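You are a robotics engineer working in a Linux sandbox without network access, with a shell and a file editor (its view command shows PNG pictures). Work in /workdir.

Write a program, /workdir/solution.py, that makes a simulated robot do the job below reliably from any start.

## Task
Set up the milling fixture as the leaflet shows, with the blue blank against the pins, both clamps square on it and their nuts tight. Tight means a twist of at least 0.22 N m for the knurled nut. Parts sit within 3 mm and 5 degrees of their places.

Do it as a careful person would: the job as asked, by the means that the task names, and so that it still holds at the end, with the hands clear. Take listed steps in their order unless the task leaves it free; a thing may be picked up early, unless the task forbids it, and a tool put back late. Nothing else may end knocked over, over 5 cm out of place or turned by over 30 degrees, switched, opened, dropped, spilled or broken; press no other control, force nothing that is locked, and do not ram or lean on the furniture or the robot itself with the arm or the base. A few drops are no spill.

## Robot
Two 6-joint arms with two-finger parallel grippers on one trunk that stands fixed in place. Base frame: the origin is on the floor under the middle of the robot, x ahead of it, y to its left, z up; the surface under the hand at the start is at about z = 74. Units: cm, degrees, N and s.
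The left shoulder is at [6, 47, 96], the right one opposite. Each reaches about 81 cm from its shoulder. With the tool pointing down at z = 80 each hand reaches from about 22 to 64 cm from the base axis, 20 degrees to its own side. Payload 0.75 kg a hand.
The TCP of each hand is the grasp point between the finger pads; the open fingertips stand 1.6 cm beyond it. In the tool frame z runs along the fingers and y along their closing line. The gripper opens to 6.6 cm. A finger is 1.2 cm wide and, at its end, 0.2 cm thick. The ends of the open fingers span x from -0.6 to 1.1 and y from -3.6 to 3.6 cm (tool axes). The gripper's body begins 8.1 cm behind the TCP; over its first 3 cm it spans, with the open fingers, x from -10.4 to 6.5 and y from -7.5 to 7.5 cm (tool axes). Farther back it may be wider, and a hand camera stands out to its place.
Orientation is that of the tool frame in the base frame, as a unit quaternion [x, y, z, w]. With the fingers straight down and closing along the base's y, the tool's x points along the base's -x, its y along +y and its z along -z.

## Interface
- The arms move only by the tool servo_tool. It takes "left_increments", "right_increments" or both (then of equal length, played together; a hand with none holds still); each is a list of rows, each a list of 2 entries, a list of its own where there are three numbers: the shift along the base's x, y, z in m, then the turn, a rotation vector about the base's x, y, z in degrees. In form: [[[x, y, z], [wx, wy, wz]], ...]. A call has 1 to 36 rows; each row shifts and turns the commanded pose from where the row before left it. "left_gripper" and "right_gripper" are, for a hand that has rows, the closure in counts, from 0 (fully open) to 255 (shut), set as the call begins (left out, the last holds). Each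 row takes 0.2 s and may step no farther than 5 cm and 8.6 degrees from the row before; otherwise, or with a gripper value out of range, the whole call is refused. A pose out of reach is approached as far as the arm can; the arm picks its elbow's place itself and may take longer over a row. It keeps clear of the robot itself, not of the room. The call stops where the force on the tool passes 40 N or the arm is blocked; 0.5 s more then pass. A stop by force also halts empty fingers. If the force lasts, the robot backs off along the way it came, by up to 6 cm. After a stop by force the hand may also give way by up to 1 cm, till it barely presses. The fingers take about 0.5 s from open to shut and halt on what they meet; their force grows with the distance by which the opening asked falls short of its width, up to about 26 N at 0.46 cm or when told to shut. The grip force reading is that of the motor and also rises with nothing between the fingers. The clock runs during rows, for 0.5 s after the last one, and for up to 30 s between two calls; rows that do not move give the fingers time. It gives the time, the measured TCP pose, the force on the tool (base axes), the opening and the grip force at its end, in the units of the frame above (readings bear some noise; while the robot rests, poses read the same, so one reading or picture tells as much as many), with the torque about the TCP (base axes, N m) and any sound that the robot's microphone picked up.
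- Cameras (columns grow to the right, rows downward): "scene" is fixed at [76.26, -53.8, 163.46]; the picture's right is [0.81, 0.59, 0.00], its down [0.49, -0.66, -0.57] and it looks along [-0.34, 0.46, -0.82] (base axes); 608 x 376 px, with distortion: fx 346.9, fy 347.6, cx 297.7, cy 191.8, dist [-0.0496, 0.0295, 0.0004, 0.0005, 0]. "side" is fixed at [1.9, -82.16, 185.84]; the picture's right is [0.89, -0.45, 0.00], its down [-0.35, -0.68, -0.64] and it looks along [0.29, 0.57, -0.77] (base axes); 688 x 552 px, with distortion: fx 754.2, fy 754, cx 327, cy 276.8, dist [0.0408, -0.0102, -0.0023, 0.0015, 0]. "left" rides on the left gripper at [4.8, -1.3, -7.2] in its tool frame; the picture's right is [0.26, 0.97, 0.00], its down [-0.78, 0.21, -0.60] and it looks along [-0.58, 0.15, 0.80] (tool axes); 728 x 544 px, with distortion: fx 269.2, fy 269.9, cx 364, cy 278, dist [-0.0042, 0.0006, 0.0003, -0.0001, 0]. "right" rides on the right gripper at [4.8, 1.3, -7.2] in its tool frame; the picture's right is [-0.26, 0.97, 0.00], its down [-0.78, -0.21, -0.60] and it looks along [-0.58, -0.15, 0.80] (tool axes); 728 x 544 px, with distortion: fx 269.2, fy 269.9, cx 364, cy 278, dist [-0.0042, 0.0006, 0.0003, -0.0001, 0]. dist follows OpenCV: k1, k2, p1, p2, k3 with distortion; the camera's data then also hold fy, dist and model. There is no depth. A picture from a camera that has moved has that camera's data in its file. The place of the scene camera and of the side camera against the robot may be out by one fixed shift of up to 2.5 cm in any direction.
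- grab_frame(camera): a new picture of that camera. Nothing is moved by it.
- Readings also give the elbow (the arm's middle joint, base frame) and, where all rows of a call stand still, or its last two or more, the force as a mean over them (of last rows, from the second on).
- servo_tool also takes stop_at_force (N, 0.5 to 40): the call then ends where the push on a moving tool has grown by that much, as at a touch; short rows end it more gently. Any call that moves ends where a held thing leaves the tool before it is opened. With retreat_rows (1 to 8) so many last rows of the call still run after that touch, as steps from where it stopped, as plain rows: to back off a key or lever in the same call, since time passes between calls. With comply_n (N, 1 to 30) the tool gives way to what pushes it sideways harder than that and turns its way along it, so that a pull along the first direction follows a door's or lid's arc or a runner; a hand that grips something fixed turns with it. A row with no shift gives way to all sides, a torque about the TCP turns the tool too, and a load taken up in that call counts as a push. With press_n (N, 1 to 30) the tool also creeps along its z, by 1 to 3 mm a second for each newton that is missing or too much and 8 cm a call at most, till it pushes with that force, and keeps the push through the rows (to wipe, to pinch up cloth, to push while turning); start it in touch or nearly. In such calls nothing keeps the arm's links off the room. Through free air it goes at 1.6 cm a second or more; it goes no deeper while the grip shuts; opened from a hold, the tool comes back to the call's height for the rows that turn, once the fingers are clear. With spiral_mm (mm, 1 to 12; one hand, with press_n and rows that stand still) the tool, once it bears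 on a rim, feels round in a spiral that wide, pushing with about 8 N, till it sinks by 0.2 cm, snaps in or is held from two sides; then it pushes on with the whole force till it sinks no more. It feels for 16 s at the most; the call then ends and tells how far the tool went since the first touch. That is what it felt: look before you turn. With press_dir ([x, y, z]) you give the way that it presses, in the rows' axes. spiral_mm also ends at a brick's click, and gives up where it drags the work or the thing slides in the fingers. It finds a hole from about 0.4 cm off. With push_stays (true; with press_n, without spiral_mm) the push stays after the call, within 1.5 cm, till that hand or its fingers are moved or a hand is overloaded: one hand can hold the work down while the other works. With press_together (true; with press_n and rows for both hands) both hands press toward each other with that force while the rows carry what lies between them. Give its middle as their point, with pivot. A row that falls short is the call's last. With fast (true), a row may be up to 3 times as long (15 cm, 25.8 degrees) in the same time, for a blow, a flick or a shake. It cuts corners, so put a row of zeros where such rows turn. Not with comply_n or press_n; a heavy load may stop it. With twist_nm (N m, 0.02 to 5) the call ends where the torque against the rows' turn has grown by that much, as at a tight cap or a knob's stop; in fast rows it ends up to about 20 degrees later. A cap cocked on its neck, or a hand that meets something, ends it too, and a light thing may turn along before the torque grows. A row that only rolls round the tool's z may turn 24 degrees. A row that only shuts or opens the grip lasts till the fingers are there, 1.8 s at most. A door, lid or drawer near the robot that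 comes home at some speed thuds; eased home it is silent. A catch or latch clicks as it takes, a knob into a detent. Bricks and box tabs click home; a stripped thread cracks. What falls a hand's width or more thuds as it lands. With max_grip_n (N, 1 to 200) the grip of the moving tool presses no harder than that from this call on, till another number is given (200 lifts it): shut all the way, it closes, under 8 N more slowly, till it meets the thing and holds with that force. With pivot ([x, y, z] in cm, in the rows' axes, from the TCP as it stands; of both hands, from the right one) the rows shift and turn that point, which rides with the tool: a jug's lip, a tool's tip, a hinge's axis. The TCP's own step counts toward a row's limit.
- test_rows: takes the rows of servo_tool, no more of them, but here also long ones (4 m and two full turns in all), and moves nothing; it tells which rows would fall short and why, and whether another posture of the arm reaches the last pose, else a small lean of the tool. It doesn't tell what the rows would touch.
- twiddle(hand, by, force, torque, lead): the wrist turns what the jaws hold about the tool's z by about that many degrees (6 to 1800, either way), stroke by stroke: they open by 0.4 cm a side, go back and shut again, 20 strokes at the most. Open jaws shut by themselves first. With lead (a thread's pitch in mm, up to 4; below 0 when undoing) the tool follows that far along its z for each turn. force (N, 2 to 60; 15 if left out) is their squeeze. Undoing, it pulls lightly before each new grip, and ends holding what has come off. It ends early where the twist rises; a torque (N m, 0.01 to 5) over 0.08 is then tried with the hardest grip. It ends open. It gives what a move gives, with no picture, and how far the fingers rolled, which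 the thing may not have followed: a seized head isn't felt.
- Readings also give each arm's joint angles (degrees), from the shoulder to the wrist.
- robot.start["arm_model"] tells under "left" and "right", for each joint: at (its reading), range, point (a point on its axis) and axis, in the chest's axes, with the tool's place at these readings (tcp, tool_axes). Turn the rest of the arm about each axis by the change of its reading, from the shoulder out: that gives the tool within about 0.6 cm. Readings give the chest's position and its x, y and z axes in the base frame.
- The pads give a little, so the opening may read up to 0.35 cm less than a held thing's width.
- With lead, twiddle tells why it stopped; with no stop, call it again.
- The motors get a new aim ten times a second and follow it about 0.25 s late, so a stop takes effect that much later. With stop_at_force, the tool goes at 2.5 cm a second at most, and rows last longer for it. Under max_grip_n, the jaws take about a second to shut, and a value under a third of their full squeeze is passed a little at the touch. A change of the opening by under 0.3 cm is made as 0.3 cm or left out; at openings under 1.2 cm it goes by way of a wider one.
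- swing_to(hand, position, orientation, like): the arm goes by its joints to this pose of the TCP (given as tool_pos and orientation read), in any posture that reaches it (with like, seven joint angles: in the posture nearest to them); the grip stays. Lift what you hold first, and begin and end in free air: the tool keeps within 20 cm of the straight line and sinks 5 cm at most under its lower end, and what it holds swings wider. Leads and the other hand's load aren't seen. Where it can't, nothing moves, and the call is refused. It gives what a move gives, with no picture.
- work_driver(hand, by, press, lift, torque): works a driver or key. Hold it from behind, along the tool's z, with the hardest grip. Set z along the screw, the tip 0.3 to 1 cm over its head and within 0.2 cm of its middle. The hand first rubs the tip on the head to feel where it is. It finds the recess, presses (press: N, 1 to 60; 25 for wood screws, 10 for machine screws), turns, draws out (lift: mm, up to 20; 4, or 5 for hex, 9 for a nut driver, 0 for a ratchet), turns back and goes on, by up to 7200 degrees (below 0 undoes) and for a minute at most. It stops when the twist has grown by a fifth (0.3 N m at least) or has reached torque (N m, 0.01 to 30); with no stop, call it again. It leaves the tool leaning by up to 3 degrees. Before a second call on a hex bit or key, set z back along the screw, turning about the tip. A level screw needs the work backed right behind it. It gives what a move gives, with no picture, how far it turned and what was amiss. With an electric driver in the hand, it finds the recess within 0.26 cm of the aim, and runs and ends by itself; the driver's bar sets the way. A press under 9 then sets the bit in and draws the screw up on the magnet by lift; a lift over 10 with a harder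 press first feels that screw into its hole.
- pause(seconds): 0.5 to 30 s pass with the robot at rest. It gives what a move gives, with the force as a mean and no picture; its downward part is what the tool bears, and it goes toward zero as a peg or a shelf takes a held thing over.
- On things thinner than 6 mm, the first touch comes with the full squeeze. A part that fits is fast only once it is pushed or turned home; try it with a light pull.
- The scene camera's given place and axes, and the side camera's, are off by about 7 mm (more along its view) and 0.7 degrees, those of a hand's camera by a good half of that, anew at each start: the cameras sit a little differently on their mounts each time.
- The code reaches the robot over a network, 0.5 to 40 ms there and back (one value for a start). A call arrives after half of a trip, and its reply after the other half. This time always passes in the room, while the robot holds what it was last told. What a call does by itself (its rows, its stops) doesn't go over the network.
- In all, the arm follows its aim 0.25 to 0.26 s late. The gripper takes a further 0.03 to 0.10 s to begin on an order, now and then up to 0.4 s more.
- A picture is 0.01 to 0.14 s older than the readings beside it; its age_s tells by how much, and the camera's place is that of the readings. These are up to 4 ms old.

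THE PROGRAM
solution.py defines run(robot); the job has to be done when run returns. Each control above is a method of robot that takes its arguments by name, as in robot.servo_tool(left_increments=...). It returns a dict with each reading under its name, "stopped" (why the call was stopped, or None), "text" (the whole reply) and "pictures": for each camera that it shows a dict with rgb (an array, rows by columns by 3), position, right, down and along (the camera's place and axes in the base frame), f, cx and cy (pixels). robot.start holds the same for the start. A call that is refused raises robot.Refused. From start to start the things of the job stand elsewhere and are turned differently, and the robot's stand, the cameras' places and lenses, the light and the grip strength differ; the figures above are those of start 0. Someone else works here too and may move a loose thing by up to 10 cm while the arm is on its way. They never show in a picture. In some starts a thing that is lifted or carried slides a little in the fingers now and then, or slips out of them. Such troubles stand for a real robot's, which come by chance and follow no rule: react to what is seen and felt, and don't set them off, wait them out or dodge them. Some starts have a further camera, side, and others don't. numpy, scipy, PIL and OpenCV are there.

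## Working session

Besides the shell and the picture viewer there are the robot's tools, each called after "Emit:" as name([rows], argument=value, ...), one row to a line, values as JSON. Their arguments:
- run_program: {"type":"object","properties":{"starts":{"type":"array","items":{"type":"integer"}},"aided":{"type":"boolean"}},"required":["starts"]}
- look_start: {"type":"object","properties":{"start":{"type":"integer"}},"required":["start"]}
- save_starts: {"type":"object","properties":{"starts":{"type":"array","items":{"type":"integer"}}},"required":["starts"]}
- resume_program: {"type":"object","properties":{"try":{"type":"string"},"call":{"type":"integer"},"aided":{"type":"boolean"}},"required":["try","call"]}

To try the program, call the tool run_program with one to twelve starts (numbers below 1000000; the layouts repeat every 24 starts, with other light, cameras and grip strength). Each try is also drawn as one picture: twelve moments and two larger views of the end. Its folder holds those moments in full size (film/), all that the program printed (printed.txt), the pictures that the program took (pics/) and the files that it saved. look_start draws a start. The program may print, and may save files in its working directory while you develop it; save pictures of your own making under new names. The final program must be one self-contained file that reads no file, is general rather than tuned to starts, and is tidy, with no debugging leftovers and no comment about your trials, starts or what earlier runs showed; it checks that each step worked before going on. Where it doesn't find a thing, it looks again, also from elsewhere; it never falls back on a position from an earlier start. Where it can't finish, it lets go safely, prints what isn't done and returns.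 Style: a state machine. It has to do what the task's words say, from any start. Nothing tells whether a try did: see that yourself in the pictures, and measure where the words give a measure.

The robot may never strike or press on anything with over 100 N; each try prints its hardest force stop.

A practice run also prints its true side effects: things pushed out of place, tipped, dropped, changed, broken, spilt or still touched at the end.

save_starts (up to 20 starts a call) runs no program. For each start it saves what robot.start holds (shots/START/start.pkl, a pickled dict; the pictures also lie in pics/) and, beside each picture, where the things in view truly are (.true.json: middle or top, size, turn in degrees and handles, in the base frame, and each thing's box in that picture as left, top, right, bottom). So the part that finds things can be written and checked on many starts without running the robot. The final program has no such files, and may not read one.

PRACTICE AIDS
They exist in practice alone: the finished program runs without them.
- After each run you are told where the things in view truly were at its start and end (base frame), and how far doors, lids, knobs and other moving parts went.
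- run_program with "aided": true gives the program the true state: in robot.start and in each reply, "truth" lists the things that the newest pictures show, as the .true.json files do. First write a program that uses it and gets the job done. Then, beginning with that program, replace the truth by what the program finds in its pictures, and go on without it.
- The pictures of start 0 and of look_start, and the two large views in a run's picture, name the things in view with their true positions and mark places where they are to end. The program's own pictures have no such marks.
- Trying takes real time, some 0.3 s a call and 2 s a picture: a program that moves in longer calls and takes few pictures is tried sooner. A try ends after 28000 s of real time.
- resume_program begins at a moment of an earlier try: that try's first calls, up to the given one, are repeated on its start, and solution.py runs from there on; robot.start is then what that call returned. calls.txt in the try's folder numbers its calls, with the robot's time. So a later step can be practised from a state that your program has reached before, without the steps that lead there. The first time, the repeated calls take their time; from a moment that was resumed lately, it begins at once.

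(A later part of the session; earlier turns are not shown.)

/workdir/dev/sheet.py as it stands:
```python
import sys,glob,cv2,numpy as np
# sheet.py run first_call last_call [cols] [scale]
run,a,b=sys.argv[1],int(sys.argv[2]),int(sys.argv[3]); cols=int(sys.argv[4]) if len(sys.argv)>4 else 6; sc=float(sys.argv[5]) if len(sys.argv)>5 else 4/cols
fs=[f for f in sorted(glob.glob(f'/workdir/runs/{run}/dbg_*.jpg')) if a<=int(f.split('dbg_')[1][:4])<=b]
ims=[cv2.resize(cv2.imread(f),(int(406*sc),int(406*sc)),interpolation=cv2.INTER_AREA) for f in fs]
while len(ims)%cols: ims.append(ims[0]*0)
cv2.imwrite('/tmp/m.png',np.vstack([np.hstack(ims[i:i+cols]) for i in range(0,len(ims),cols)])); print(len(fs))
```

Emit:
run_program(starts=[7,5,2,0,9,11])

```text
start 7: the program ran to its end; ended at 922 s after 561 calls; force stops 0; side effects: none; picture: runs/015_start7/film.png
truly, at the start (base frame, cm): rest button middle [34.2, 1.2, 75.3], turned 64.0 degrees; rest button middle [37.6, 38.0, 75.3], turned -153.0 degrees; rest button middle [35.1, 25.9, 75.3], turned 141.0 degrees; locating pin middle [37.5, 29.8, 75.8], turned -72.0 degrees; locating pin middle [33.7, 18.9, 75.8], turned 48.0 degrees; locating pin middle [33.2, 7.3, 75.8], turned 144.0 degrees; heel post middle [35.4, 33.3, 75.9], turned 55.0 degrees; heel post middle [64.7, 14.9, 75.9], turned 84.0 degrees; blued blank middle [70.4, -31.4, 74.6], turned -20.0 degrees; strap clamp middle [57.2, -17.9, 74.6], turned 31.0 degrees; thick washer middle [39.8, -23.1, 75.9], turned -98.0 degrees; strap clamp middle [39.1, -13.6, 74.6], turned -122.0 degrees; thick washer middle [39.0, -29.0, 75.9], turned -98.0 degrees; knurled nut middle [49.9, -42.1, 74.8], turned 52.0 degrees; knurled nut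 middle [57.3, -26.8, 74.8], turned -63.0 degrees; washer board middle [39.4, -26.1, 75.0], turned -98.0 degrees
truly, at the end (base frame, cm): rest button middle [49.0, 4.0, 76.3], turned 101.0 degrees; rest button middle [49.0, -4.0, 76.3], turned -104.0 degrees; rest button middle [47.0, 0.0, 76.3], turned 97.0 degrees; locating pin middle [45.0, -6.0, 76.8], turned -165.0 degrees; locating pin middle [45.0, 6.0, 76.8], turned -15.0 degrees; locating pin middle [47.0, 8.0, 76.8], turned 165.0 degrees; heel post middle [55.0, -4.0, 76.9], turned 136.0 degrees; heel post middle [55.0, 4.0, 76.9], turned 177.0 degrees; blued blank middle [47.5, -0.1, 78.2], turned 90.0 degrees; strap clamp middle [52.2, -4.0, 79.4], turned -90.0 degrees; thick washer middle [51.1, 4.0, 80.2], turned -53.0 degrees; strap clamp middle [52.1, 3.9, 79.4], turned -90.0 degrees; thick washer middle [51.0, -4.0, 80.2], turned -52.0 degrees; knurled nut middle [49.9, -42.1, 74.8], turned 52.0 degrees; knurled nut middle [54.6, 7.4, 77.2], turned -74.0 degrees; washer board middle [39.4, -26.1, 75.0], turned -98.0 degrees
check: the button does not sit in its place
choose: no hand can get at the button
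choose: no hand can get at the pin
choose: no hand can get at the pin
check: the post does not sit in its place
check: the post does not sit in its place
check: the post does not sit in its place
place: the nut did not go in
place: the nut did not go in
place: the nut did not go in
place: the nut did not go in
place: the nut did not go in
place: the nut did not go in
place: a pose is out of the right arm's reach
place: a pose is out of the right arm's reach
not done: a nut is not in its place
not done: a nut is not in its place

start 5: the program ran to its end; ended at 994 s after 537 calls; force stops 1, the hardest at 40 N; side effects: none; picture: runs/015_start5/film.png
truly, at the start (base frame, cm): rest button middle [63.5, 18.3, 75.3], turned -66.0 degrees; rest button middle [59.9, 18.8, 75.3], turned 62.0 degrees; rest button middle [55.3, 33.1, 75.3], turned -153.0 degrees; locating pin middle [56.0, 29.3, 75.8], turned -157.0 degrees; locating pin middle [44.0, 37.0, 76.6], turned -90.0 degrees; locating pin middle [30.1, 23.0, 75.8], turned -179.0 degrees; heel post middle [54.2, 23.1, 75.9], turned 124.0 degrees; heel post middle [32.6, 36.5, 75.9], turned -76.0 degrees; blued blank middle [61.1, -14.7, 74.6], turned 119.0 degrees; strap clamp middle [44.7, -7.5, 74.6], turned 79.0 degrees; thick washer middle [34.7, -15.5, 75.9], turned -104.0 degrees; strap clamp middle [44.1, -16.8, 74.6], turned -109.0 degrees; thick washer middle [33.2, -21.4, 75.9], turned -104.0 degrees; knurled nut middle [47.7, -31.8, 74.8], turned -80.0 degrees; knurled nut middle [45.5, -23.2, 74.8], turned -119.0 degrees; washer board middle [33.9, -18.4, 75.0], turned -104.0 degrees
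truly, at the end (base frame, cm): rest button middle [42.0, 10.0, 76.3], turned -39.0 degrees; rest button middle [44.0, 14.0, 76.3], turned 75.0 degrees; rest button middle [44.0, 6.0, 76.3], turned -122.0 degrees; locating pin middle [40.0, 16.0, 76.8], turned 116.0 degrees; locating pin middle [40.0, 4.0, 76.8], turned -119.0 degrees; locating pin middle [42.0, 18.0, 76.8], turned -178.0 degrees; heel post middle [50.0, 14.0, 76.9], turned 78.0 degrees; heel post middle [50.0, 6.0, 76.9], turned -2.0 degrees; blued blank middle [42.6, 9.8, 78.2], turned 90.0 degrees; strap clamp middle [47.1, 14.0, 79.4], turned -90.0 degrees; thick washer middle [46.0, 14.0, 80.2], turned -44.0 degrees; strap clamp middle [47.2, 5.9, 79.4], turned -90.0 degrees; thick washer middle [46.0, 6.0, 80.2], turned -134.0 degrees; knurled nut middle [46.3, 14.4, 82.9], turned -104.0 degrees; knurled nut middle [46.0, 14.0, 81.2], turned -33.0 degrees; pin stand middle [44.0, 37.0, 75.1], turned -90.0 degrees
check: the button does not sit in its place
choose: no hand can get at the button
place: the nut did not go in
place: the nut did not go in
place: stopped in row 5 (right hand): the force on the tool passed its limit at 40 N (the readings are from after the stop); the commanded pose is now the measured one
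check: the nut does not sit in its place
place: the nut did not go in
place: the nut did not go in
place: the nut did not go in
place: the nut did not go in
not done: a nut is not in its place
not done: a nut is not in its place

start 2: the program ran to its end; ended at 760 s after 443 calls; force stops 0; side effects: none; picture: runs/015_start2/film.png
truly, at the start (base frame, cm): rest button middle [51.8, 26.4, 75.3], turned 14.0 degrees; rest button middle [33.8, 17.1, 75.3], turned -41.0 degrees; rest button middle [32.7, 52.6, 75.3], turned 5.0 degrees; locating pin middle [30.2, 37.1, 75.8], turned -133.0 degrees; locating pin middle [29.5, 16.1, 75.8], turned 169.0 degrees; locating pin middle [28.7, 23.1, 75.8], turned 28.0 degrees; heel post middle [56.6, 20.8, 75.9], turned 119.0 degrees; heel post middle [26.9, 26.9, 75.9], turned -66.0 degrees; blued blank middle [62.0, -2.3, 74.6], turned -97.0 degrees; strap clamp middle [46.7, -8.7, 74.6], turned 19.0 degrees; thick washer middle [30.6, -15.8, 75.9], turned -56.0 degrees; strap clamp middle [54.6, -19.6, 74.6], turned -9.0 degrees; thick washer middle [33.9, -20.8, 75.9], turned -56.0 degrees; knurled nut middle [43.9, -31.4, 74.8], turned -166.0 degrees; knurled nut middle [60.5, -24.0, 74.8], turned -79.0 degrees; pin stand middle [44.0, 37.0, 75.1], turned -90.0 degrees
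truly, at the end (base frame, cm): rest button middle [44.0, 14.0, 76.3], turned -16.0 degrees; rest button middle [44.0, 6.0, 76.3], turned -23.0 degrees; locating pin middle [40.0, 4.0, 76.8], turned -165.0 degrees; locating pin middle [42.0, 18.0, 76.8], turned -165.0 degrees; locating pin middle [40.0, 16.0, 76.8], turned -35.0 degrees; heel post middle [50.0, 6.0, 76.9], turned 18.0 degrees; blued blank middle [42.6, 9.9, 78.2], turned -90.0 degrees; strap clamp middle [47.3, 14.1, 79.4], turned -91.0 degrees; thick washer middle [46.1, 14.1, 80.2], turned 0.0 degrees; strap clamp middle [47.3, 5.9, 79.4], turned -90.0 degrees; thick washer middle [46.0, 6.0, 80.2], turned -162.0 degrees; knurled nut middle [43.9, -31.4, 74.8], turned -166.0 degrees; knurled nut middle [46.0, 14.0, 82.0], turned -76.0 degrees; pin stand middle [44.0, 37.0, 75.1], turned -90.0 degrees; washer board middle [32.3, -18.3, 75.0], turned -56.0 degrees
check: the blank does not sit in its place
place: the nut did not go in
place: the nut did not go in
place: the nut did not go in
place: the nut did not go in
place: the nut did not go in
place: the nut did not go in
place: the nut did not go in
place: the nut did not go in
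not done: a nut is not in its place
not done: a nut is not in its place

start 0: the program ran to its end; ended at 770 s after 411 calls; force stops 0; side effects: none; picture: runs/015_start0/film.png
truly, at the start (base frame, cm): rest button middle [33.8, 24.9, 75.3], turned 109.0 degrees; rest button middle [44.2, 5.4, 75.3], turned -99.0 degrees; rest button middle [30.9, -4.8, 75.3], turned -134.0 degrees; locating pin middle [48.7, 27.2, 75.8], turned 154.0 degrees; locating pin middle [30.6, 9.5, 75.8], turned 146.0 degrees; locating pin middle [33.1, 14.4, 75.8], turned 162.0 degrees; heel post middle [56.3, -9.9, 75.9], turned 8.0 degrees; heel post middle [31.3, 1.6, 75.9], turned 142.0 degrees; blued blank middle [68.9, -28.2, 74.6], turned 173.0 degrees; strap clamp middle [55.8, -29.5, 74.6], turned 166.0 degrees; thick washer middle [29.6, -23.8, 75.9], turned -94.0 degrees; strap clamp middle [47.1, -34.0, 74.6], turned 88.0 degrees; thick washer middle [29.2, -29.8, 75.9], turned -94.0 degrees; knurled nut middle [37.1, -31.9, 74.8], turned -145.0 degrees; knurled nut middle [47.6, -48.0, 74.8], turned -4.0 degrees; pin stand middle [44.0, 17.0, 75.1], turned -90.0 degrees
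truly, at the end (base frame, cm): rest button middle [44.0, -14.0, 76.3], turned 162.0 degrees; locating pin middle [40.0, -16.0, 76.8], turned 45.0 degrees; locating pin middle [42.0, -1.9, 76.8], turned 133.0 degrees; locating pin middle [40.0, -4.0, 76.8], turned 57.0 degrees; heel post middle [50.0, -6.0, 76.9], turned -17.0 degrees; heel post middle [50.0, -14.0, 76.9], turned 105.0 degrees; blued blank middle [42.6, -10.1, 78.2], turned 90.0 degrees; strap clamp middle [47.1, -5.9, 79.4], turned -90.0 degrees; thick washer middle [46.0, -6.0, 80.2], turned -135.0 degrees; strap clamp middle [47.1, -14.0, 79.4], turned -90.0 degrees; thick washer middle [45.9, -14.0, 80.2], turned -139.0 degrees; knurled nut middle [46.0, -6.0, 81.9], turned 19.0 degrees; knurled nut middle [46.2, -5.7, 83.6], turned 91.0 degrees; washer board middle [29.4, -26.8, 75.0], turned -94.0 degrees; pin stand middle [44.0, 17.0, 75.1], turned -90.0 degrees
thread: stopped in row 22 (right hand): the held thing left the tool; the commanded pose is now the measured one
place: the nut did not go in
place: the nut did not go in
place: the nut did not go in
place: the nut did not go in
place: the nut did not go in
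place: the nut did not go in
place: the nut did not go in
not done: a nut is not in its place
not done: a nut is not in its place

start 9: the program ran to its end; ended at 299 s after 154 calls; force stops 0; side effects: none; picture: runs/015_start9/film.png
truly, at the start (base frame, cm): rest button middle [33.8, 22.8, 75.3], turned -6.0 degrees; rest button middle [32.2, 7.3, 75.3], turned 178.0 degrees; rest button middle [57.9, 6.8, 75.3], turned 44.0 degrees; locating pin middle [59.5, 13.5, 75.8], turned 144.0 degrees; locating pin middle [45.4, 17.8, 76.6], turned -98.0 degrees; locating pin middle [33.7, -0.8, 75.8], turned -104.0 degrees; heel post middle [29.0, 9.4, 75.9], turned -75.0 degrees; heel post middle [30.1, -2.1, 75.9], turned -107.0 degrees; blued blank middle [55.1, -39.5, 74.6], turned 65.0 degrees; strap clamp middle [44.0, -28.1, 74.6], turned 102.0 degrees; thick washer middle [30.1, -35.0, 75.9], turned -68.0 degrees; strap clamp middle [41.2, -36.5, 74.6], turned 165.0 degrees; thick washer middle [32.4, -40.5, 75.9], turned -68.0 degrees; knurled nut middle [35.5, -52.7, 74.8], turned -107.0 degrees; knurled nut middle [41.1, -48.6, 74.8], turned 176.0 degrees; pin stand middle [45.4, 17.8, 75.1], turned -98.0 degrees
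truly, at the end (base frame, cm): rest button middle [33.8, 22.8, 75.3], turned -6.0 degrees; rest button middle [44.0, -6.0, 76.3], turned 107.0 degrees; rest button middle [45.3, -9.4, 77.1], turned -69.0 degrees; locating pin middle [59.5, 13.5, 75.8], turned 144.0 degrees; locating pin middle [45.4, 17.8, 76.6], turned -98.0 degrees; locating pin middle [33.7, -0.8, 75.8], turned -104.0 degrees; heel post middle [29.0, 9.4, 75.9], turned -75.0 degrees; heel post middle [30.1, -2.1, 75.9], turned -107.0 degrees; blued blank middle [55.1, -39.5, 74.6], turned 65.0 degrees; strap clamp middle [44.0, -28.1, 74.6], turned 102.0 degrees; thick washer middle [30.1, -35.0, 75.9], turned -68.0 degrees; strap clamp middle [41.2, -36.5, 74.6], turned 165.0 degrees; thick washer middle [32.4, -40.5, 75.9], turned -68.0 degrees; knurled nut middle [35.5, -52.7, 74.8], turned -107.0 degrees; knurled nut middle [41.1, -48.6, 74.8], turned 176.0 degrees; washer board middle [31.3, -37.7, 75.0], turned -68.0 degrees
check: the button does not sit in its place
place: the button did not go in
place: the button did not go in
place: the button did not go in
place: the button did not go in
place: the button did not go in
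place: the button did not go in
place: the button did not go in
not done: a button is not in its place
not done: a button is not in its place
not done: a button is not in its place
not done: a pin is not in its place
not done: a pin is not in its place
not done: a pin is not in its place
not done: a post is not in its place
not done: a post is not in its place
not done: a blank is not in its place
not done: a clamp is not in its place
not done: a clamp is not in its place
not done: a washer is not in its place
not done: a washer is not in its place
not done: a nut is not in its place
not done: a nut is not in its place

start 11: the program ran to its end; ended at 386 s after 241 calls; force stops 0; side effects: none; picture: runs/015_start11/film.png
truly, at the start (base frame, cm): rest button middle [37.1, 43.4, 75.3], turned 27.0 degrees; rest button middle [37.4, 8.9, 75.3], turned 103.0 degrees; rest button middle [32.6, 34.1, 75.3], turned 72.0 degrees; locating pin middle [75.0, 32.2, 75.8], turned -127.0 degrees; locating pin middle [63.2, 16.4, 75.8], turned -59.0 degrees; locating pin middle [42.0, 16.3, 75.8], turned 37.0 degrees; heel post middle [62.7, 29.5, 75.9], turned -170.0 degrees; heel post middle [37.6, 22.8, 75.9], turned -57.0 degrees; blued blank middle [66.1, -29.3, 74.6], turned -128.0 degrees; strap clamp middle [48.8, -18.4, 74.6], turned -93.0 degrees; thick washer middle [37.8, -17.2, 75.9], turned -100.0 degrees; strap clamp middle [59.6, -16.4, 74.6], turned -93.0 degrees; thick washer middle [36.7, -23.1, 75.9], turned -100.0 degrees; knurled nut middle [38.0, -30.8, 74.8], turned 110.0 degrees; knurled nut middle [48.4, -35.1, 74.8], turned 117.0 degrees; washer board middle [37.3, -20.2, 75.0], turned -100.0 degrees
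truly, at the end (base frame, cm): rest button middle [49.0, -4.0, 76.3], turned -70.0 degrees; rest button middle [49.0, 4.0, 76.3], turned 88.0 degrees; rest button middle [47.0, 0.0, 76.3], turned 135.0 degrees; locating pin middle [45.0, -6.0, 76.8], turned -140.0 degrees; locating pin middle [45.0, 6.0, 76.8], turned -14.0 degrees; locating pin middle [47.0, 8.0, 76.8], turned 38.0 degrees; heel post middle [62.7, 29.5, 75.9], turned -170.0 degrees; heel post middle [69.5, -7.0, 74.7], turned -8.0 degrees; blued blank middle [66.1, -29.3, 74.6], turned -128.0 degrees; strap clamp middle [48.8, -18.4, 74.6], turned -93.0 degrees; thick washer middle [37.8, -17.2, 75.9], turned -100.0 degrees; strap clamp middle [59.6, -16.4, 74.6], turned -93.0 degrees; thick washer middle [36.7, -23.1, 75.9], turned -100.0 degrees; knurled nut middle [38.0, -30.8, 74.8], turned 110.0 degrees; knurled nut middle [48.4, -35.1, 74.8], turned 117.0 degrees; pin stand middle [49.0, 27.0, 75.1], turned -90.0 degrees
check: the button does not sit in its place
choose: no hand can get at the button
check: the post does not sit in its place
place: the post did not go in
place: a pose is out of the left arm's reach
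place: a pose is out of the left arm's reach
place: a pose is out of the left arm's reach
place: a pose is out of the left arm's reach
place: a pose is out of the left arm's reach
place: a pose is out of the left arm's reach
not done: a post is not in its place
not done: a post is not in its place
not done: a blank is not in its place
not done: a clamp is not in its place
not done: a clamp is not in its place
not done: a washer is not in its place
not done: a washer is not in its place
not done: a nut is not in its place
not done: a nut is not in its place
```

```bash
cd /workdir; sed -n '/===== 15/,$p' runs/015_start5/log.txt | cut -c1-190 | head -120
```

```text
(no output)
```

```bash
cd /workdir && ls runs/015_start5 | grep -v dbg | head -50; wc runs/015_start5/log.txt; head -30 runs/015_start5/log.txt | cut -c1-200
```

```text
calls.pkl
calls.txt
film
film.png
log.txt
pics
printed.txt
solution.py
state_0058.pkz
state_0072.pkz
state_0088.pkz
state_0105.pkz
state_0107.pkz
state_0131.pkz
state_0148.pkz
state_0163.pkz
state_0179.pkz
state_0197.pkz
state_0215.pkz
state_0231.pkz
state_0244.pkz
state_0258.pkz
state_0275.pkz
state_0289.pkz
state_0305.pkz
state_0320.pkz
state_0338.pkz
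state_0355.pkz
state_0375.pkz
state_0412.pkz
state_0419.pkz
state_0480.pkz
state_0489.pkz
  263  4097 19928 runs/015_start5/log.txt
[58 80] survey -> CHOOSE [44.77 10.79 76.34] [('leaflet', 79.3, 19.8, 87.2), ('stand', 43.5, 37.7, 75.1), ('board', 34.0, -17.8, 74.7), ('blank', 61.1, -13.8, 74.5), ('clamp', 44.7, -6.8, 74.5), ('cla
[58 80] ===== 0 button [59.67 19.73 75.29] left cost 1.8 open 2.8/2.5 pick [59.7  19.71 77.13] h-30 l18 drop [43.77 14.77 78.49] h-14 l18  cpu 1
[60 102]  see PICK button 0.78 [0. 0. 0.] 0.0 trim [0. 0. 0.]
[62 105]  took [1.3 0.1 0.2] w 1.24
[65 110]  held 0.50 [-0.7  0.2 -0.2] [ 0.   3.3 -0. ] trim [-0.1 -0.1  0. ] w 1.24
[66 112]  aligned [-0.   0.6 -1.1] [0.2 0.1 0. ] F [ 4.1 -3.4 -2.6]
[67 114]  brought [ 0.3 -0.1 -0.4] [ 0.2 -0.2 -0. ] F [0.7 1.3 2.4]
[68 114]  held 0.47 [-0.5  0.2  0.9] [ 0.1 -0.3 -0. ] trim [-0.1 -0.1 -0.2] w 1.24
[68 114]  entered [ 1.2 -0.2  7.3] [ 0.  -0.4  0. ] F [0.7 1.3 2.4]
[69 115]  brought [ 1.  -0.2  1.4] [-0.  -0.3 -0. ] F [0.7 1.1 2.6]
[72 117]  see CHECK button 0.62 [ 1.3 -0.1 -1.1] 0.0 trim [-0.  -0.3 -0.3]
[72 117] ===== 1 button [63.28 19.23 75.34] left cost 2.0 open 2.8/2.5 pick [63.18 19.29 77.21] h-30 l25 drop [41.66 10.76 78.53] h1 l25  cpu 1
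[74 122]  see PICK button 0.80 [ 1.1 -0.4 -1.2] 0.0 trim [0. 0. 0.]
[76 125]  took [-0.7 -0.7 -0.6] w 1.24
[79 131]  held 0.49 [-0.3  0.1 -2.2] [-0.   3.2  0. ] trim [-0.2 -0.3  0. ] w 1.24
[82 134]  aligned [ 0.5 -0.3  0.8] [-0.1 -0.1  0. ] F [-0.4  0.5 -1.9]
[83 136]  brought [-0.5 -0.2  0.4] [ 0. -0. -0.] F [ 1.7 -1.   2. ]
[84 136]  held 0.44 [-0.4  0.   0.4] [ 0.  -2.1 -0. ] trim [-0.2 -0.3 -0.2] w 1.24
[84 136]  entered [ 0.7 -0.1  8.4] [ 0.  -2.1 -0. ] F [ 1.7 -1.   2. ]
[85 138]  brought [ 0.7 -0.   0.8] [ 0.2 -0.3  0. ] F [-2.2  2.7  1.8]
[88 140]  see CHECK button 0.65 [ 1.2  0.  -0.7] 0.0 trim [-0.3 -0.4 -0. ]
[88 140] ===== 2 button [54.77 33.92 75.41] left cost 1.6 open 2.8/2.5 pick [55.04 33.65 77.04] h-45 l0 drop [44.18  6.68 78.29] h-14 l0  cpu 1
[90 146]  see PICK button 0.81 [ 0.6  0.6 -1.3] 0.0 trim [0. 0. 0.]
[94 150]  took [-0.2 -1.2  1. ] w 1.24
[97 156]  held 0.56 [ 2.7 -0.1 15.5] [ 0.1 -5.2 -0. ] trim [-0.1 -0.2  0.3] w 1.24
[98 159]  aligned [ 0.3 -0.1 -0.1] [-0.1  0.   0. ] F [-6.3  6.3  0. ]
[99 160]  brought [-1.3  1.3 -0.6] [-0.1  0.1 -0. ] F [-2.5  2.2  0.8]
[100 160]  held 0.51 [-0.8 -0.2  5.3] [ 0.  -2.4 -0. ] trim [-0.2 -0.2  0.2] w 1.24
[100 160]  entered [0.1 0.7 2.3] [-0.7 -2.2 -0. ] F [-2.5  2.2  0.8]
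[103 163]  see CHECK button 0.76 [ 1.3 -0.2 -3.1] 0.0 trim [-0.2  0.  -0.1]
```

```bash
cd /workdir && python3 dev/sheet.py 015_start5 58 135 6 0.62; sed -n '31,75p' runs/015_start5/log.txt | cut -c1-170
```

```text
13
[103 163] !!! TROUBLE check the button does not sit in its place
[105 166] recover -> CHOOSE
[105 166] !!! TROUBLE choose no hand can get at the button
[107 169] recover -> CHOOSE
[107 169] choose -> SEARCH
[131 195] search -> CHOOSE [44.77 10.79 76.34] [('button', 43.8, 6.7, 76.3)]
[131 195] ===== 2 button [43.83  6.71 76.34] left cost 6.3 open 2.8/2.5 pick [42.64  6.39 77.75] h-165 l-45 drop [42.75  6.15 78.08] h-149 l-45  cpu 1
[133 213]  see PICK button 0.79 [ 0.8  0.1 -2.4] 0.0 trim [-1.1 -0.4  0.2]
[137 217]  took [ 1.9  0.3 -1.6] w 1.24
[140 221]  held 0.51 [ 0.6 -0.  -1.1] [ 0.1 -1.6  0.1] trim [-1.1 -0.5  0. ] w 1.24
[142 224]  aligned [ 0.5 -0.4  1.2] [ 0.1 -0.1  0. ] F [-0.1  2.4 -1.6]
[143 225]  brought [-0.4 -0.8  0.5] [ 0.2 -0.3  0. ] F [-3.2  6.9  2.9]
[144 225]  held 0.64 [-0.1  0.1  0.5] [ 0.  -0.8  0. ] trim [-1.1 -0.5  0.1] w 1.24
[144 225]  entered [-0.3 -0.9  8.5] [-0.2  0.4  0. ] F [-3.2  6.9  2.9]
[145 226]  brought [ 0.1 -0.5  0.8] [-0. -0.  0.] F [-3.2  5.2  2.2]
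[148 228]  see CHECK button 0.75 [ 0.8 -0.2 -2. ] 0.0 trim [-1.3 -0.4 -0. ]
[148 228] ===== 3 pin [29.7  23.51 75.89] left cost 0.0 open 2.8/2.5 pick [29.97 23.24 77.5 ] h-45 l0 drop [41.97 18.49 78.79] h-44 l0  cpu 0
[150 234]  see PICK pin 0.54 [-0.6  1.3  1.2] 0.0 trim [0. 0. 0.]
[153 238]  took [-1.2  0.6 -1. ] w 1.24
[156 242]  held 0.50 [-1.3 -0.1 -0.9] [-0.1  0.   0. ] trim [ 0.2 -0.2  0.1] w 1.24
[157 244]  aligned [-0.   0.2 -0.7] [ 0.3  0.1 -0. ] F [ 1.2 -1.1  1.1]
[158 245]  brought [-0.6  0.  -0.9] [0.2 0.3 0. ] F [ 0.6 -0.7  1.4]
[159 245]  held 0.59 [ 0.  -0.   0.3] [ 0.2  0.4 -0. ] trim [-0.1  0.   0.3] w 1.24
[159 245]  entered [-1.1  0.3  7.6] [ 0.4  0.7 -0. ] F [ 0.6 -0.7  1.4]
[160 247]  brought [-0.7  0.4 -0.1] [ 0.1  0.3 -0. ] F [ 0.3 -0.9  2. ]
[163 249]  see CHECK pin 0.59 [-0.2  0.1  1.3] 0.0 trim [ 0.3 -0.3 -0.2]
[163 249] ===== 4 pin [55.54 30.1  75.9 ] left cost 0.1 open 2.8/2.5 pick [55.9  30.   77.51] h-15 l0 drop [39.62 16.37 78.79] h-104 l0  cpu 0
[165 253]  see PICK pin 0.54 [0.2 0.4 0.5] 0.0 trim [0. 0. 0.]
[169 257]  took [-0.5 -0.5 -0.2] w 1.24
[172 264]  held 0.50 [-0.1  0.1 -1.4] [ 0.4  0.3 -0. ] trim [-0.2 -0.2 -0. ] w 1.24
[173 265]  aligned [-0.2 -0.6 -0.6] [-0.  0. -0.] F [ 0.4 -1.2  0.8]
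[174 267]  brought [ 0.  -0.1 -0.5] [-0.1  0.2  0. ] F [ 0.2 -0.4  1.2]
[175 267]  held 0.52 [ 0.2 -0.1  0.5] [ 0.3  1.2 -0. ] trim [-0.2 -0.4 -0.2] w 1.24
[175 267]  entered [0.  0.3 7.3] [1.1 0.2 0. ] F [ 0.2 -0.4  1.2]
[176 268]  brought [-0.2  0.3 -0.3] [0.2 0.2 0. ] F [ 0.2 -1.4  0.8]
[179 271]  see CHECK pin 0.65 [-0.   0.1  1.1] 0.0 trim [-0.2 -0.3 -0.6]
[179 271] ===== 5 pin [43.46 37.7  76.7 ] left cost 0.7 open 2.8/2.5 pick [43.83 37.61 78.31] h-15 l0 drop [40.1   4.47 78.79] h-44 l0  cpu 1
[181 276]  see PICK pin 0.64 [-0.4  0.5  0.8] 0.0 trim [0. 0. 0.]
[184 280]  took [-0.7  0.3 -1. ] w 1.24
[187 285]  held 0.51 [-0.   0.  -0.4] [0.1 0.5 0. ] trim [-0.2 -0.   0.6] w 1.24
[190 288]  aligned [ 0.4 -0.4  1.6] [0.  0.1 0. ] F [-0.9  0.8 -2.6]
[191 290]  brought [ 0.3 -0.8  6.2] [-0.3 -0.1  0. ] F [-2.6  5.6  7.2]
[192 294]  press [ -0.3   0.6 -13. ] stopped in row 2 (left hand): it sank and bears again, or is
[193 294]  held 0.58 [-0.4  0.1  0.5] [-0.  -0.6  0. ] trim [-0.5 -0.1  0.1] w 1.24
[193 294]  entered [ 0.1 -0.4  0.7] [-0.1 -0.2 -0. ] F [-1.7  2.5 -0.3]
```

View /tmp/m.png

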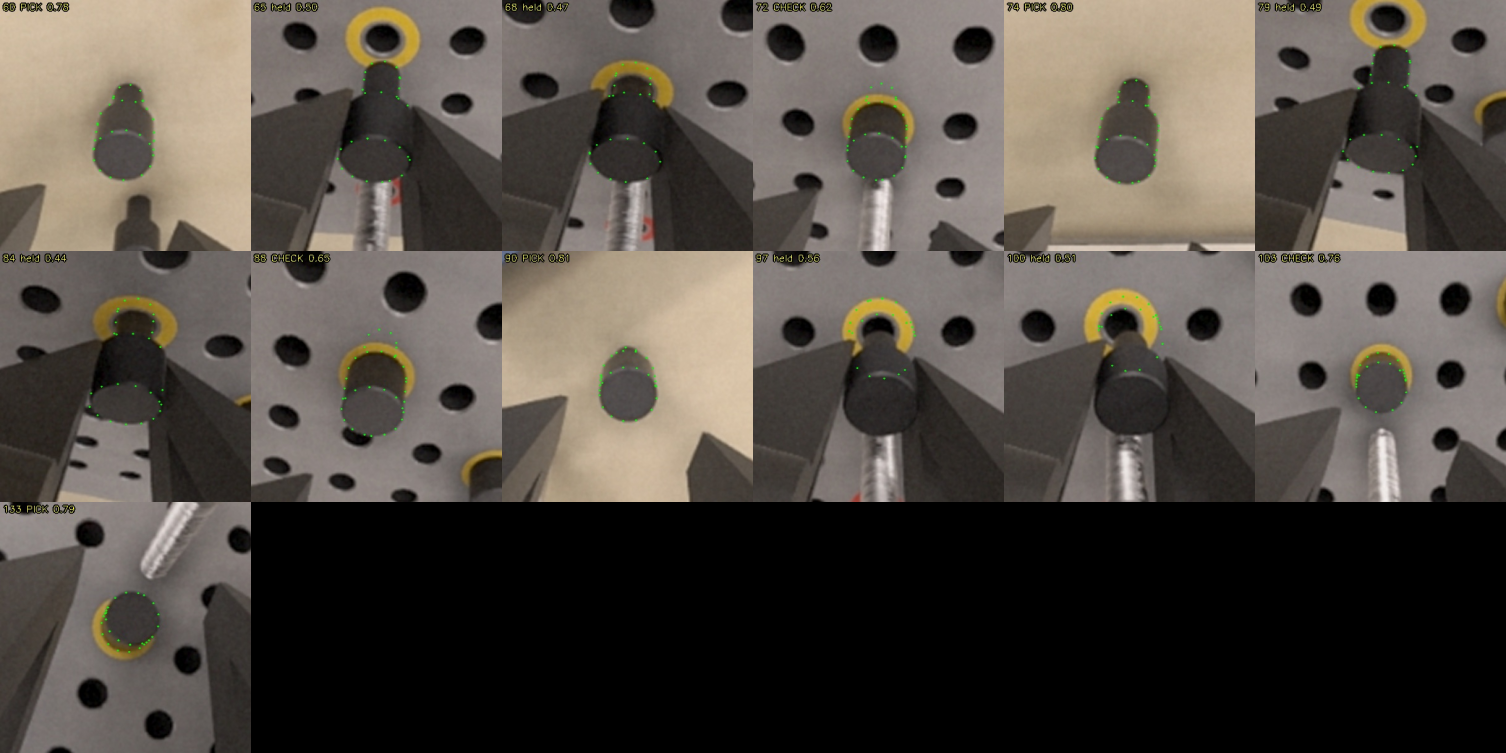

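```bash
cd /workdir && awk '/===== 8 /{p=1} p' runs/015_start5/log.txt | cut -c1-165 | head -150
```

```text
[244 376] ===== 8 blank [ 57.21 -15.3   74.44] right cost 5.0 open 5.2/5.2 pick [ 57.23 -15.46  75.88] h97 l25 drop [29.    8.84 75.98] h90 l25 RELAY cpu 0
[246 382]  see PICK blank 0.95 [-1.   0.9  0.9] -0.0 trim [0. 0. 0.]
[248 386]  took [ 0.  -0.5 -0.9] w 3.72
[250 392]  at [-0.6  4.8  5.8]
[251 392]  held 0.93 [ 0.1 -0.2 -0.2] [ 0. -0. -0.] trim [0. 0. 0.] w 3.72
[254 395]  aligned [0.9 0.1 0.5] [ 0.1  0.1 -0.2] F [-2.  -6.  -0.4]
[255 397]  brought [1.2 1.  3.1] [ 0.1 -0.  -0.3] F [-1.8 -5.4  4.6]
[258 399]  see CHECK blank 0.95 [ 1.   0.3 -0.2] -0.3 trim [0. 0. 0.]
[258 399] ===== 8 blank [29.1   9.03 74.52] left cost 0.0 open 5.2/4.9 pick [29.1   8.65 75.72] h-90 l0 drop [42.38 10.19 79.34] h-89 l0  cpu 0
[261 410]  see PICK blank 0.95 [ 0.5 -0.9 -0.1] 0.0 trim [0. 0. 0.]
[263 412]  took [-0.8  0.5  0.1] w 3.72
[265 417]  at [ 2.5 -0.1  4. ]
[266 417]  held 0.92 [-1.   0.4  0.2] [ 0.2 -0.4  0.1] trim [-0.4 -0.1 -0.1] w 3.72
[268 419]  aligned [-0.3  0.1 -0.7] [ 0.4 -0.2  0.2] F [ 3.7 -2.6 -3.5]
[269 420]  brought [ 0.3 -0.8  1.2] [-0.  -0.1  0. ] F [ 0.6 -0.3 -0.2]
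[270 422]  brought [-0.2 -0.4  0.7] [-0.1 -0.2 -0.1] F [ 0.3 -0.5  4.9]
[271 424]  brought [ 2.7 -2.8  1.2] [-0.6 -0.8 -0. ] F [ 7.1 -8.9 -3. ]
[275 426]  see CHECK blank 0.94 [ 0.  -0.2 -0.3] 0.0 trim [-0.4 -0.2 -0.2]
[275 426] ===== 9 clamp [44.64 -6.76 74.52] right cost 4.1 open 3.8/3.8 pick [44.82 -6.79 75.72] h-10 l0 drop [29.   -0.82 75.74] h90 l0 RELAY cpu 1
[278 436]  see PICK clamp 0.85 [0.3 0.3 0.1] 0.0 trim [0. 0. 0.]
[280 439]  took [0.8 0.1 0.5] w 2.32
[283 446]  held 0.81 [-0.2 -0.2  1.6] [ 0.1 -0.9 -0.1] trim [0. 0. 0.] w 2.32
[285 448]  aligned [-0.5  0.5 -0.1] [-0.   0.3  0.2] F [-0.9 -2.2 -2.9]
[286 450]  brought [-1.  -0.3  2.5] [-0.1  0.3  0. ] F [-1.7 -3.7  8.9]
[289 452]  see CHECK clamp 0.85 [-1.2 -0.5 -0.4] -0.0 trim [0. 0. 0.]
[289 452] ===== 9 clamp [28.88 -1.05 74.49] left cost 0.0 open 3.8/3.5 pick [28.88 -1.63 75.69] h-90 l0 drop [47.51 14.81 80.54] h1 l0  cpu 0
[292 462]  see PICK clamp 0.86 [ 0.7 -0.7 -0.8] 0.1 trim [0. 0. 0.]
[294 465]  took [-1.6  0.7 -0.8] w 2.32
[297 471]  held 0.74 [-1.4  0.4 -0.4] [-0.3  0.1  0.2] trim [ 0.2 -0.1  0.1] w 2.32
[298 473]  aligned [ 0.1 -0.1 -1.6] [-0.   0.3  0.5] F [ 5.5 -3.4 -2.6]
[299 474]  brought [ 0.2  0.2 -0.5] [0.  0.2 0.5] F [ 1.9 -0.2  0.5]
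[300 474]  held 0.75 [-0.1  0.1  0.3] [-0.2 -0.3  0.1] trim [ 0.1 -0.1 -0. ] w 2.32
[300 474]  entered [ 0.2  0.3 18.6] [ 0.2 -0.1  0.4] F [ 1.9 -0.2  0.5]
[301 476]  brought [-0.7 -0.3 -1. ] [ 0.  -0.1  0.1] F [ 0.6 -1.  -0.6]
[302 476]  brought [-0.4  0.2  0.7] [ 0.1 -0.  -0.1] F [-4.3  3.9  4.7]
[305 479]  see CHECK clamp 0.76 [-0.5 -0.1 -0.4] -0.2 trim [-0.  -0.2 -0.3]
[305 479] ===== 10 clamp [ 44.14 -16.12  74.5 ] right cost 4.3 open 3.8/3.8 pick [ 44.69 -16.3   75.7 ] h-19 l0 drop [32.04 -3.72 75.74] h-22 l0 RELAY cpu 1
[308 488]  see PICK clamp 0.88 [-0.1  0.   0.2] -0.0 trim [0. 0. 0.]
[311 491]  took [-0.   0.6  0.9] w 2.32
[314 497]  held 0.83 [-0.1 -0.2 -0.2] [0.  0.3 0. ] trim [0. 0. 0.] w 2.32
[316 498]  aligned [ 0.6 -0.4 -1.8] [-0.  -0.  -0.1] F [-0.4 -0.6 -4. ]
[317 500]  brought [0.6 0.2 2.8] [ 0.  -0.1 -0.3] F [-2.8 -6.5  7.1]
[320 502]  see CHECK clamp 0.87 [ 0.6 -0.  -0.4] -0.4 trim [0. 0. 0.]
[320 502] ===== 10 clamp [31.55 -3.51 74.49] left cost 0.1 open 3.8/3.5 pick [31.91 -3.66 75.83] h-23 l10 drop [47.39  6.81 80.67] h1 l10  cpu 0
[323 512]  see PICK clamp 0.84 [ 1.1  0.3 -0.5] 0.1 trim [0. 0. 0.]
[325 515]  took [-0.7  1.1  0.1] w 2.32
[328 520]  held 0.72 [-0.7  0.4  0. ] [-0.3 -0.1  0.1] trim [-0.5 -0.3 -0.2] w 2.32
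[331 522]  aligned [-1.1  1.3 -5.6] [0.1 0.3 0.3] F [ 7.5 -7.1 -3.1]
[332 524]  brought [-0.7  0.6 -2.8] [ 0.3  0.4 -0. ] F [-1.4  1.2  0.6]
[333 524]  held 0.73 [-0.   0.1  0.2] [-0.2  0.   0.1] trim [-0.4  0.1  0.1] w 2.32
[333 524]  entered [-0.5  1.  16.9] [ 0.5  0.4 -0.1] F [-1.4  1.2  0.6]
[334 525]  brought [-0.3 -0.3 -2.2] [ 0.1  0.3 -0.2] F [ 0.8 -1.1  0.5]
[335 526]  brought [ 0.9 -0.5  0.6] [-0.1 -0.1 -0.3] F [ 1.5 -1.4  7.1]
[338 528]  see CHECK clamp 0.74 [ 0.5 -0.4 -0.9] -0.3 trim [-0.7 -0.2 -0.2]
[338 528] ===== 11 washer [ 34.66 -14.88  75.85] left cost 2.2 open 3.6/3.3 pick [ 34.41 -14.44  77.24] h-60 l35 drop [45.22 14.79 82.03] h1 l35  cpu 1
[340 534]  see PICK washer 0.81 [ 1.  -0.2 -0.4] 0.0 trim [0. 0. 0.]
[342 537]  took [-1.1 -1.1  0.5] w 2.04
[345 542]  held 0.66 [-1.6  0.  -0.7] [ 0.2  1.1 -0.1] trim [-0.2  0.1 -0.1] w 2.04
[348 546]  aligned [ 0.5 -1.   0.4] [ 0.6 -0.5 -0. ] F [ 0.6  0.  -2.9]
[349 547]  brought [ 1.3 -3.   5.4] [-0.1 -0.7  0. ] F [-2.8  1.1 10.5]
[350 554]  press [-1.1  2.6 -7.6] stopped in row 2 (left hand): it sank and bears again, or is
[351 554]  held 0.75 [-0.3  0.1  0.4] [ 0.1  0.6 -0. ] trim [-0.1 -0.1 -0.3] w 2.04
[351 554]  entered [ 0.9 -0.4  5. ] [-0.6 -0.6  0. ] F [-0.1 -1.1  0.5]
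[355 558]  see CHECK washer 0.69 [ 0.7 -0.2  0.3] 0.0 trim [-0.2 -0.1  0.1]
[355 558] ===== 12 washer [ 33.27 -20.73  75.87] right cost 2.4 open 3.6/3.3 pick [ 33.36 -21.09  77.27] h105 l30 drop [45.72  6.44 82.04] h76 l30  cpu 0
[358 567]  see PICK washer 0.79 [-0.5  1.7 -1.2] 0.0 trim [0. 0. 0.]
[362 572]  took [-0.4 -0.6 -0.6] w 2.08
[365 577]  held 0.69 [ 0.6 -0.  -2.2] [ 0.1  1.1 -0.1] trim [0. 0. 0.] w 2.08
[368 580]  aligned [1.7 2.1 3.6] [ 0.4 -0.1 -0. ] F [ 1.9  2.3 -2.5]
[369 582]  brought [3.7 2.1 5.9] [ 0.7 -0.4  0. ] F [-3.8 -4.7  4.8]
[370 588]  press [-3.  -2.4 -9.1] stopped in row 2 (right hand): it sank and bears again, or i
[371 588]  held 0.80 [-0.   0.   0.3] [ 0.1  2.9 -0.1] trim [0. 0. 0.] w 2.08
[371 588]  entered [ 0.8 -0.2  4.1] [-1.7  0.   0. ] F [3.  4.1 0.2]
[375 592]  see CHECK washer 0.70 [ 0.6  0.5 -0.6] 0.0 trim [0. 0. 0.]
[375 592] ===== 13 nut [ 45.61 -22.46  74.66] right cost 2.9 open 4.4/4.1 pick [ 45.47 -21.93  76.08] h-75 l45 drop [45.46 14.32 83.07] h61 l45  cpu 0
[377 599]  see PICK nut 0.62 [-0.4 -0.5  0.5] 0.0 trim [0. 0. 0.]
[380 603]  took [-0.2  0.5  0.3] w 2.84
[383 612]  held 0.55 [ 0.2 -0.1 -1.9] [ 0.   0.6 -0.1] trim [0. 0. 0.] w 2.84
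[386 614]  aligned [-0.6  0.6 -1.8] [0.1 0.1 0. ] F [ 4.7  7.7 -2.4]
[387 616]  brought [ 0.1 -0.2  4.5] [ 0.  -0.1  0. ] F [-5.8 -9.4  4. ]
[388 624]  press [-0.3 -0.1 -1. ] stopped in row 2 (right hand): it sank and bears again, or i
[389 624]  held 0.40 [ 0.1  0.1 -1.6] [-0.2  4.5  0.3] trim [0. 0. 0.] w 2.84
[389 624] !!! TROUBLE place the nut did not go in
[391 626] recover -> PLACE
[393 628]  held 0.47 [ 0.2  0.1 -0.1] [-0.   0.6  0.1] trim [0. 0. 0.] w 2.84
[396 630]  aligned [-0.2 -0.4 -2.1] [-0.1  0.1 -0. ] F [ 0.3  0.  -3.4]
[397 632]  brought [ 0.1 -0.2  4.6] [-0.1 -0.1 -0. ] F [ -7.5 -11.9   5.8]
[398 648]  press [-2.1 -2.9 -0.5] None
[399 648]  held 0.45 [-0.7 -0.   1.1] [-0.  4.  0.] trim [0. 0. 0.] w 2.84
[399 648] !!! TROUBLE place the nut did not go in
[401 651] recover -> PLACE
[402 652] !!! TROUBLE place stopped in row 5 (right hand): the force on the tool passed its limit at 40 N (the readings are from after the stop); the commanded pose 
[404 655] recover -> PLACE
[405 657]  at [ -3.3  -5.9 -10.8]
[406 657]  held 0.48 [-1.6  0.1  6.8] [-0.1 -1.8  0.1] trim [0. 0. 0.] w 2.84
[409 660]  aligned [-1.1 -1.5 -8.5] [-0.7  0.2  0. ] F [ 6.1  8.3 -7.6]
[410 661]  brought [-0.3 -0.7  4.6] [-0.3 -0.  -0. ] F [ -8.1 -11.6   8.2]
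[411 670]  press [ 0.5  0.7 -1.8] stopped in row 2 (right hand): it sank and bears again, or i
[412 670]  held 0.54 [-1.7  0.1  2.4] [ 0.   6.7 -0.1] trim [0. 0. 0.] w 2.8
[412 670]  entered [1.5 2.6 6.6] [-3.  2.  0.] F [-4.3 -7.7  4.1]
[412 670]  first arc 7.5 1 0.66 [-4.3 -7.7  4.1]
[414 673]  back 0.73 [-7.8 -8.5  4.3] [-0.06, -0.08, -0.36]
[415 674]  forth 0.71 [-0.6 -1.9  0.4] [-0.04, 0.03, 0.07]
[416 674]  held 0.51 [0.1 0.1 1. ] [-0.   2.3 -0. ] trim [0. 0. 0.] w 2.88
[419 676]  see THREAD nut 0.48 [-0.1  0.   1.4] 0.0 trim [0. 0. 0.]
[420 682]  arc left 300.0 [45.6  15.15 83.14] h111 l0
[423 688]  see TIGHTEN nut 0.59 [0.8 0.3 1. ] 0.0 trim [0.5 1.2 0.6]
[426 700]  stroke 0 0.86 [45.44 14.93 83.02] h171 l-0 2.88 [ 6.2 -4.8 -1.8] [0.31, 0.0, 0.11]
[430 710]  see TIGHTEN nut 0.65 [ 0.6  0.1 -0.5] 0.0 trim [-0.1  1.   0.5]
[433 721]  stroke 1 0.81 [45.33 14.94 82.96] h171 l0 2.88 [ 4.7 -2.4 -0.4] [0.28, 0.02, 0.12]
[437 731]  see TIGHTEN nut 0.64 [-0.   0.3 -1.6] 0.0 trim [-0.1  1.   0.5]
[440 742]  stroke 2 0.65 [45.4  14.92 82.84] h171 l0 2.88 [ 5.7 -4.4 -0.3] [0.28, 0.04, 0.03]
[444 753]  see TIGHTEN nut 0.59 [-0.   0.8 -1.4] 0.0 trim [-0.1  1.   0.5]
[447 766]  stroke 3 0.52 [45.4  14.91 82.75] h171 l0 2.88 [ 4.7 -4.  -0.6] [0.31, 0.08, 0.07]
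[451 776]  see TIGHTEN nut 0.60 [ 0.3  0.3 -0.5] 0.0 trim [-0.1  1.   0.5]
[454 786]  stroke 4 0.47 [45.4  14.94 82.66] h171 l0 2.88 [ 5.8 -4.1  0. ] [0.3, 0.02, 0.1]
[458 796]  see TIGHTEN nut 0.56 [-0.5  0.6 -2.2] 0.0 trim [-0.1  1.   0.5]
[461 807]  stroke 5 0.25 [45.39 14.91 82.55] h171 l0 2.88 [ 3.4 -3.2 -0.1] [0.18, -0.14, 0.05]
[465 817]  see TIGHTEN nut 0.61 [-0.4  0.8 -0.8] 0.0 trim [-0.1  1.   0.5]
[468 828]  stroke 6 0.17 [45.41 14.91 82.39] h171 l0 2.88 [ 5.9 -5.4  0.5] [0.28, 0.01, 0.07]
[472 838]  see TIGHTEN nut 0.59 [-0.2  0.8 -0.9] 0.0 trim [-0.1  1.   0.5]
[474 848]  STOP stopped in row 35 (left hand): the held thing left the tool; the commanded pose is now the measured one
[474 848]  stroke 7 0.08 [43.79 13.08 82.3 ] h-143 l1 0.0 [ 0.4 -1.5 -0.1] [0.05, 0.05, -0.06]
[478 851]  see CHECK nut 0.75 [0.2 0.4 2.2] 0.0 trim [-0.3 -0.2 -0.1]
[478 851] !!! TROUBLE check the nut does not sit in its place
[480 854] recover -> CHOOSE
[480 854] ===== 13 nut [ 47.85 -31.08  74.73] right cost 3.5 open 4.4/4.1 pick [ 47.85 -31.64  76.14] h90 l45 drop [45.46 14.32 83.07] h61 l45  cpu 0
[483 863]  see PICK nut -0.00 [-4.1 -0.5  0.2] 0.0 trim [0. 0. 0.]
[483 863] pick -> SEARCH
[489 875] search -> CHOOSE [44.77 10.79 76.34] [('nut', 45.8, 14.8, 81.4), ('nut', 56.3, -30.7, 74.8)]
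[489 875] ===== 13 nut [ 56.26 -30.71  74.76] right cost 3.4 open 4.4/4.1 pick [ 56.12 -31.25  76.17] h75 l45 drop [45.46 14.32 83.07] h61 l45  cpu 0
[491 881]  see PICK nut 0.60 [0.6 0.6 0.2] 0.0 trim [0. 0. 0.]
[494 885]  took [ 0.4 -1.6  0.1] w 2.84
[497 891]  held 0.56 [-0.4 -0.1 -0.7] [-0.   0.3  0. ] trim [0. 0. 0.] w 2.84
[500 894]  aligned [ 1.3 -0.1  0.3] [ 0.  -0.3 -0. ] F [ 6.5 10.1 -0.3]
[501 896]  brought [ 3.7  3.1 14.1] [ 1.1 -0.9 -0. ] F [-5.2 -5.8  8.7]
[502 912]  press [2.3 0.1 0.1] None
[503 912]  held 0.55 [-0.1 -0.   0.2] [-0.   0.1  0. ] trim [0. 0. 0.] w 2.84
[503 912] !!! TROUBLE place the nut did not go in
[505 915] recover -> PLACE
[506 916]  at [ 2.5 -0.2  3.7]
[507 916]  held 0.57 [ 0.1  0.  -0.1] [-0.  0.  0.] trim [0. 0. 0.] w 2.84
[510 919]  aligned [0.1 0.8 0.4] [ 0.2 -0.2  0. ] F [5.1 7.6 1. ]
[511 920]  brought [ 2.3  3.6 14.2] [ 1.3 -1.1 -0. ] F [ 0.1 -0.7  5. ]
[512 937]  press [ 0.8  0.2 -0.1] None
[513 937]  held 0.54 [-0.1 -0.   0.2] [ 0.   0.2 -0. ] trim [0. 0. 0.] w 2.84
[513 937] !!! TROUBLE place the nut did not go in
[515 940] recover -> PLACE
[517 941]  held 0.57 [ 0.1  0.  -0.2] [-0.   0.1  0. ] trim [0. 0. 0.] w 2.84
[520 944]  aligned [0.2 0.8 0.5] [ 0.1 -0.2 -0. ] F [ 4.7  7.3 -2.6]
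```

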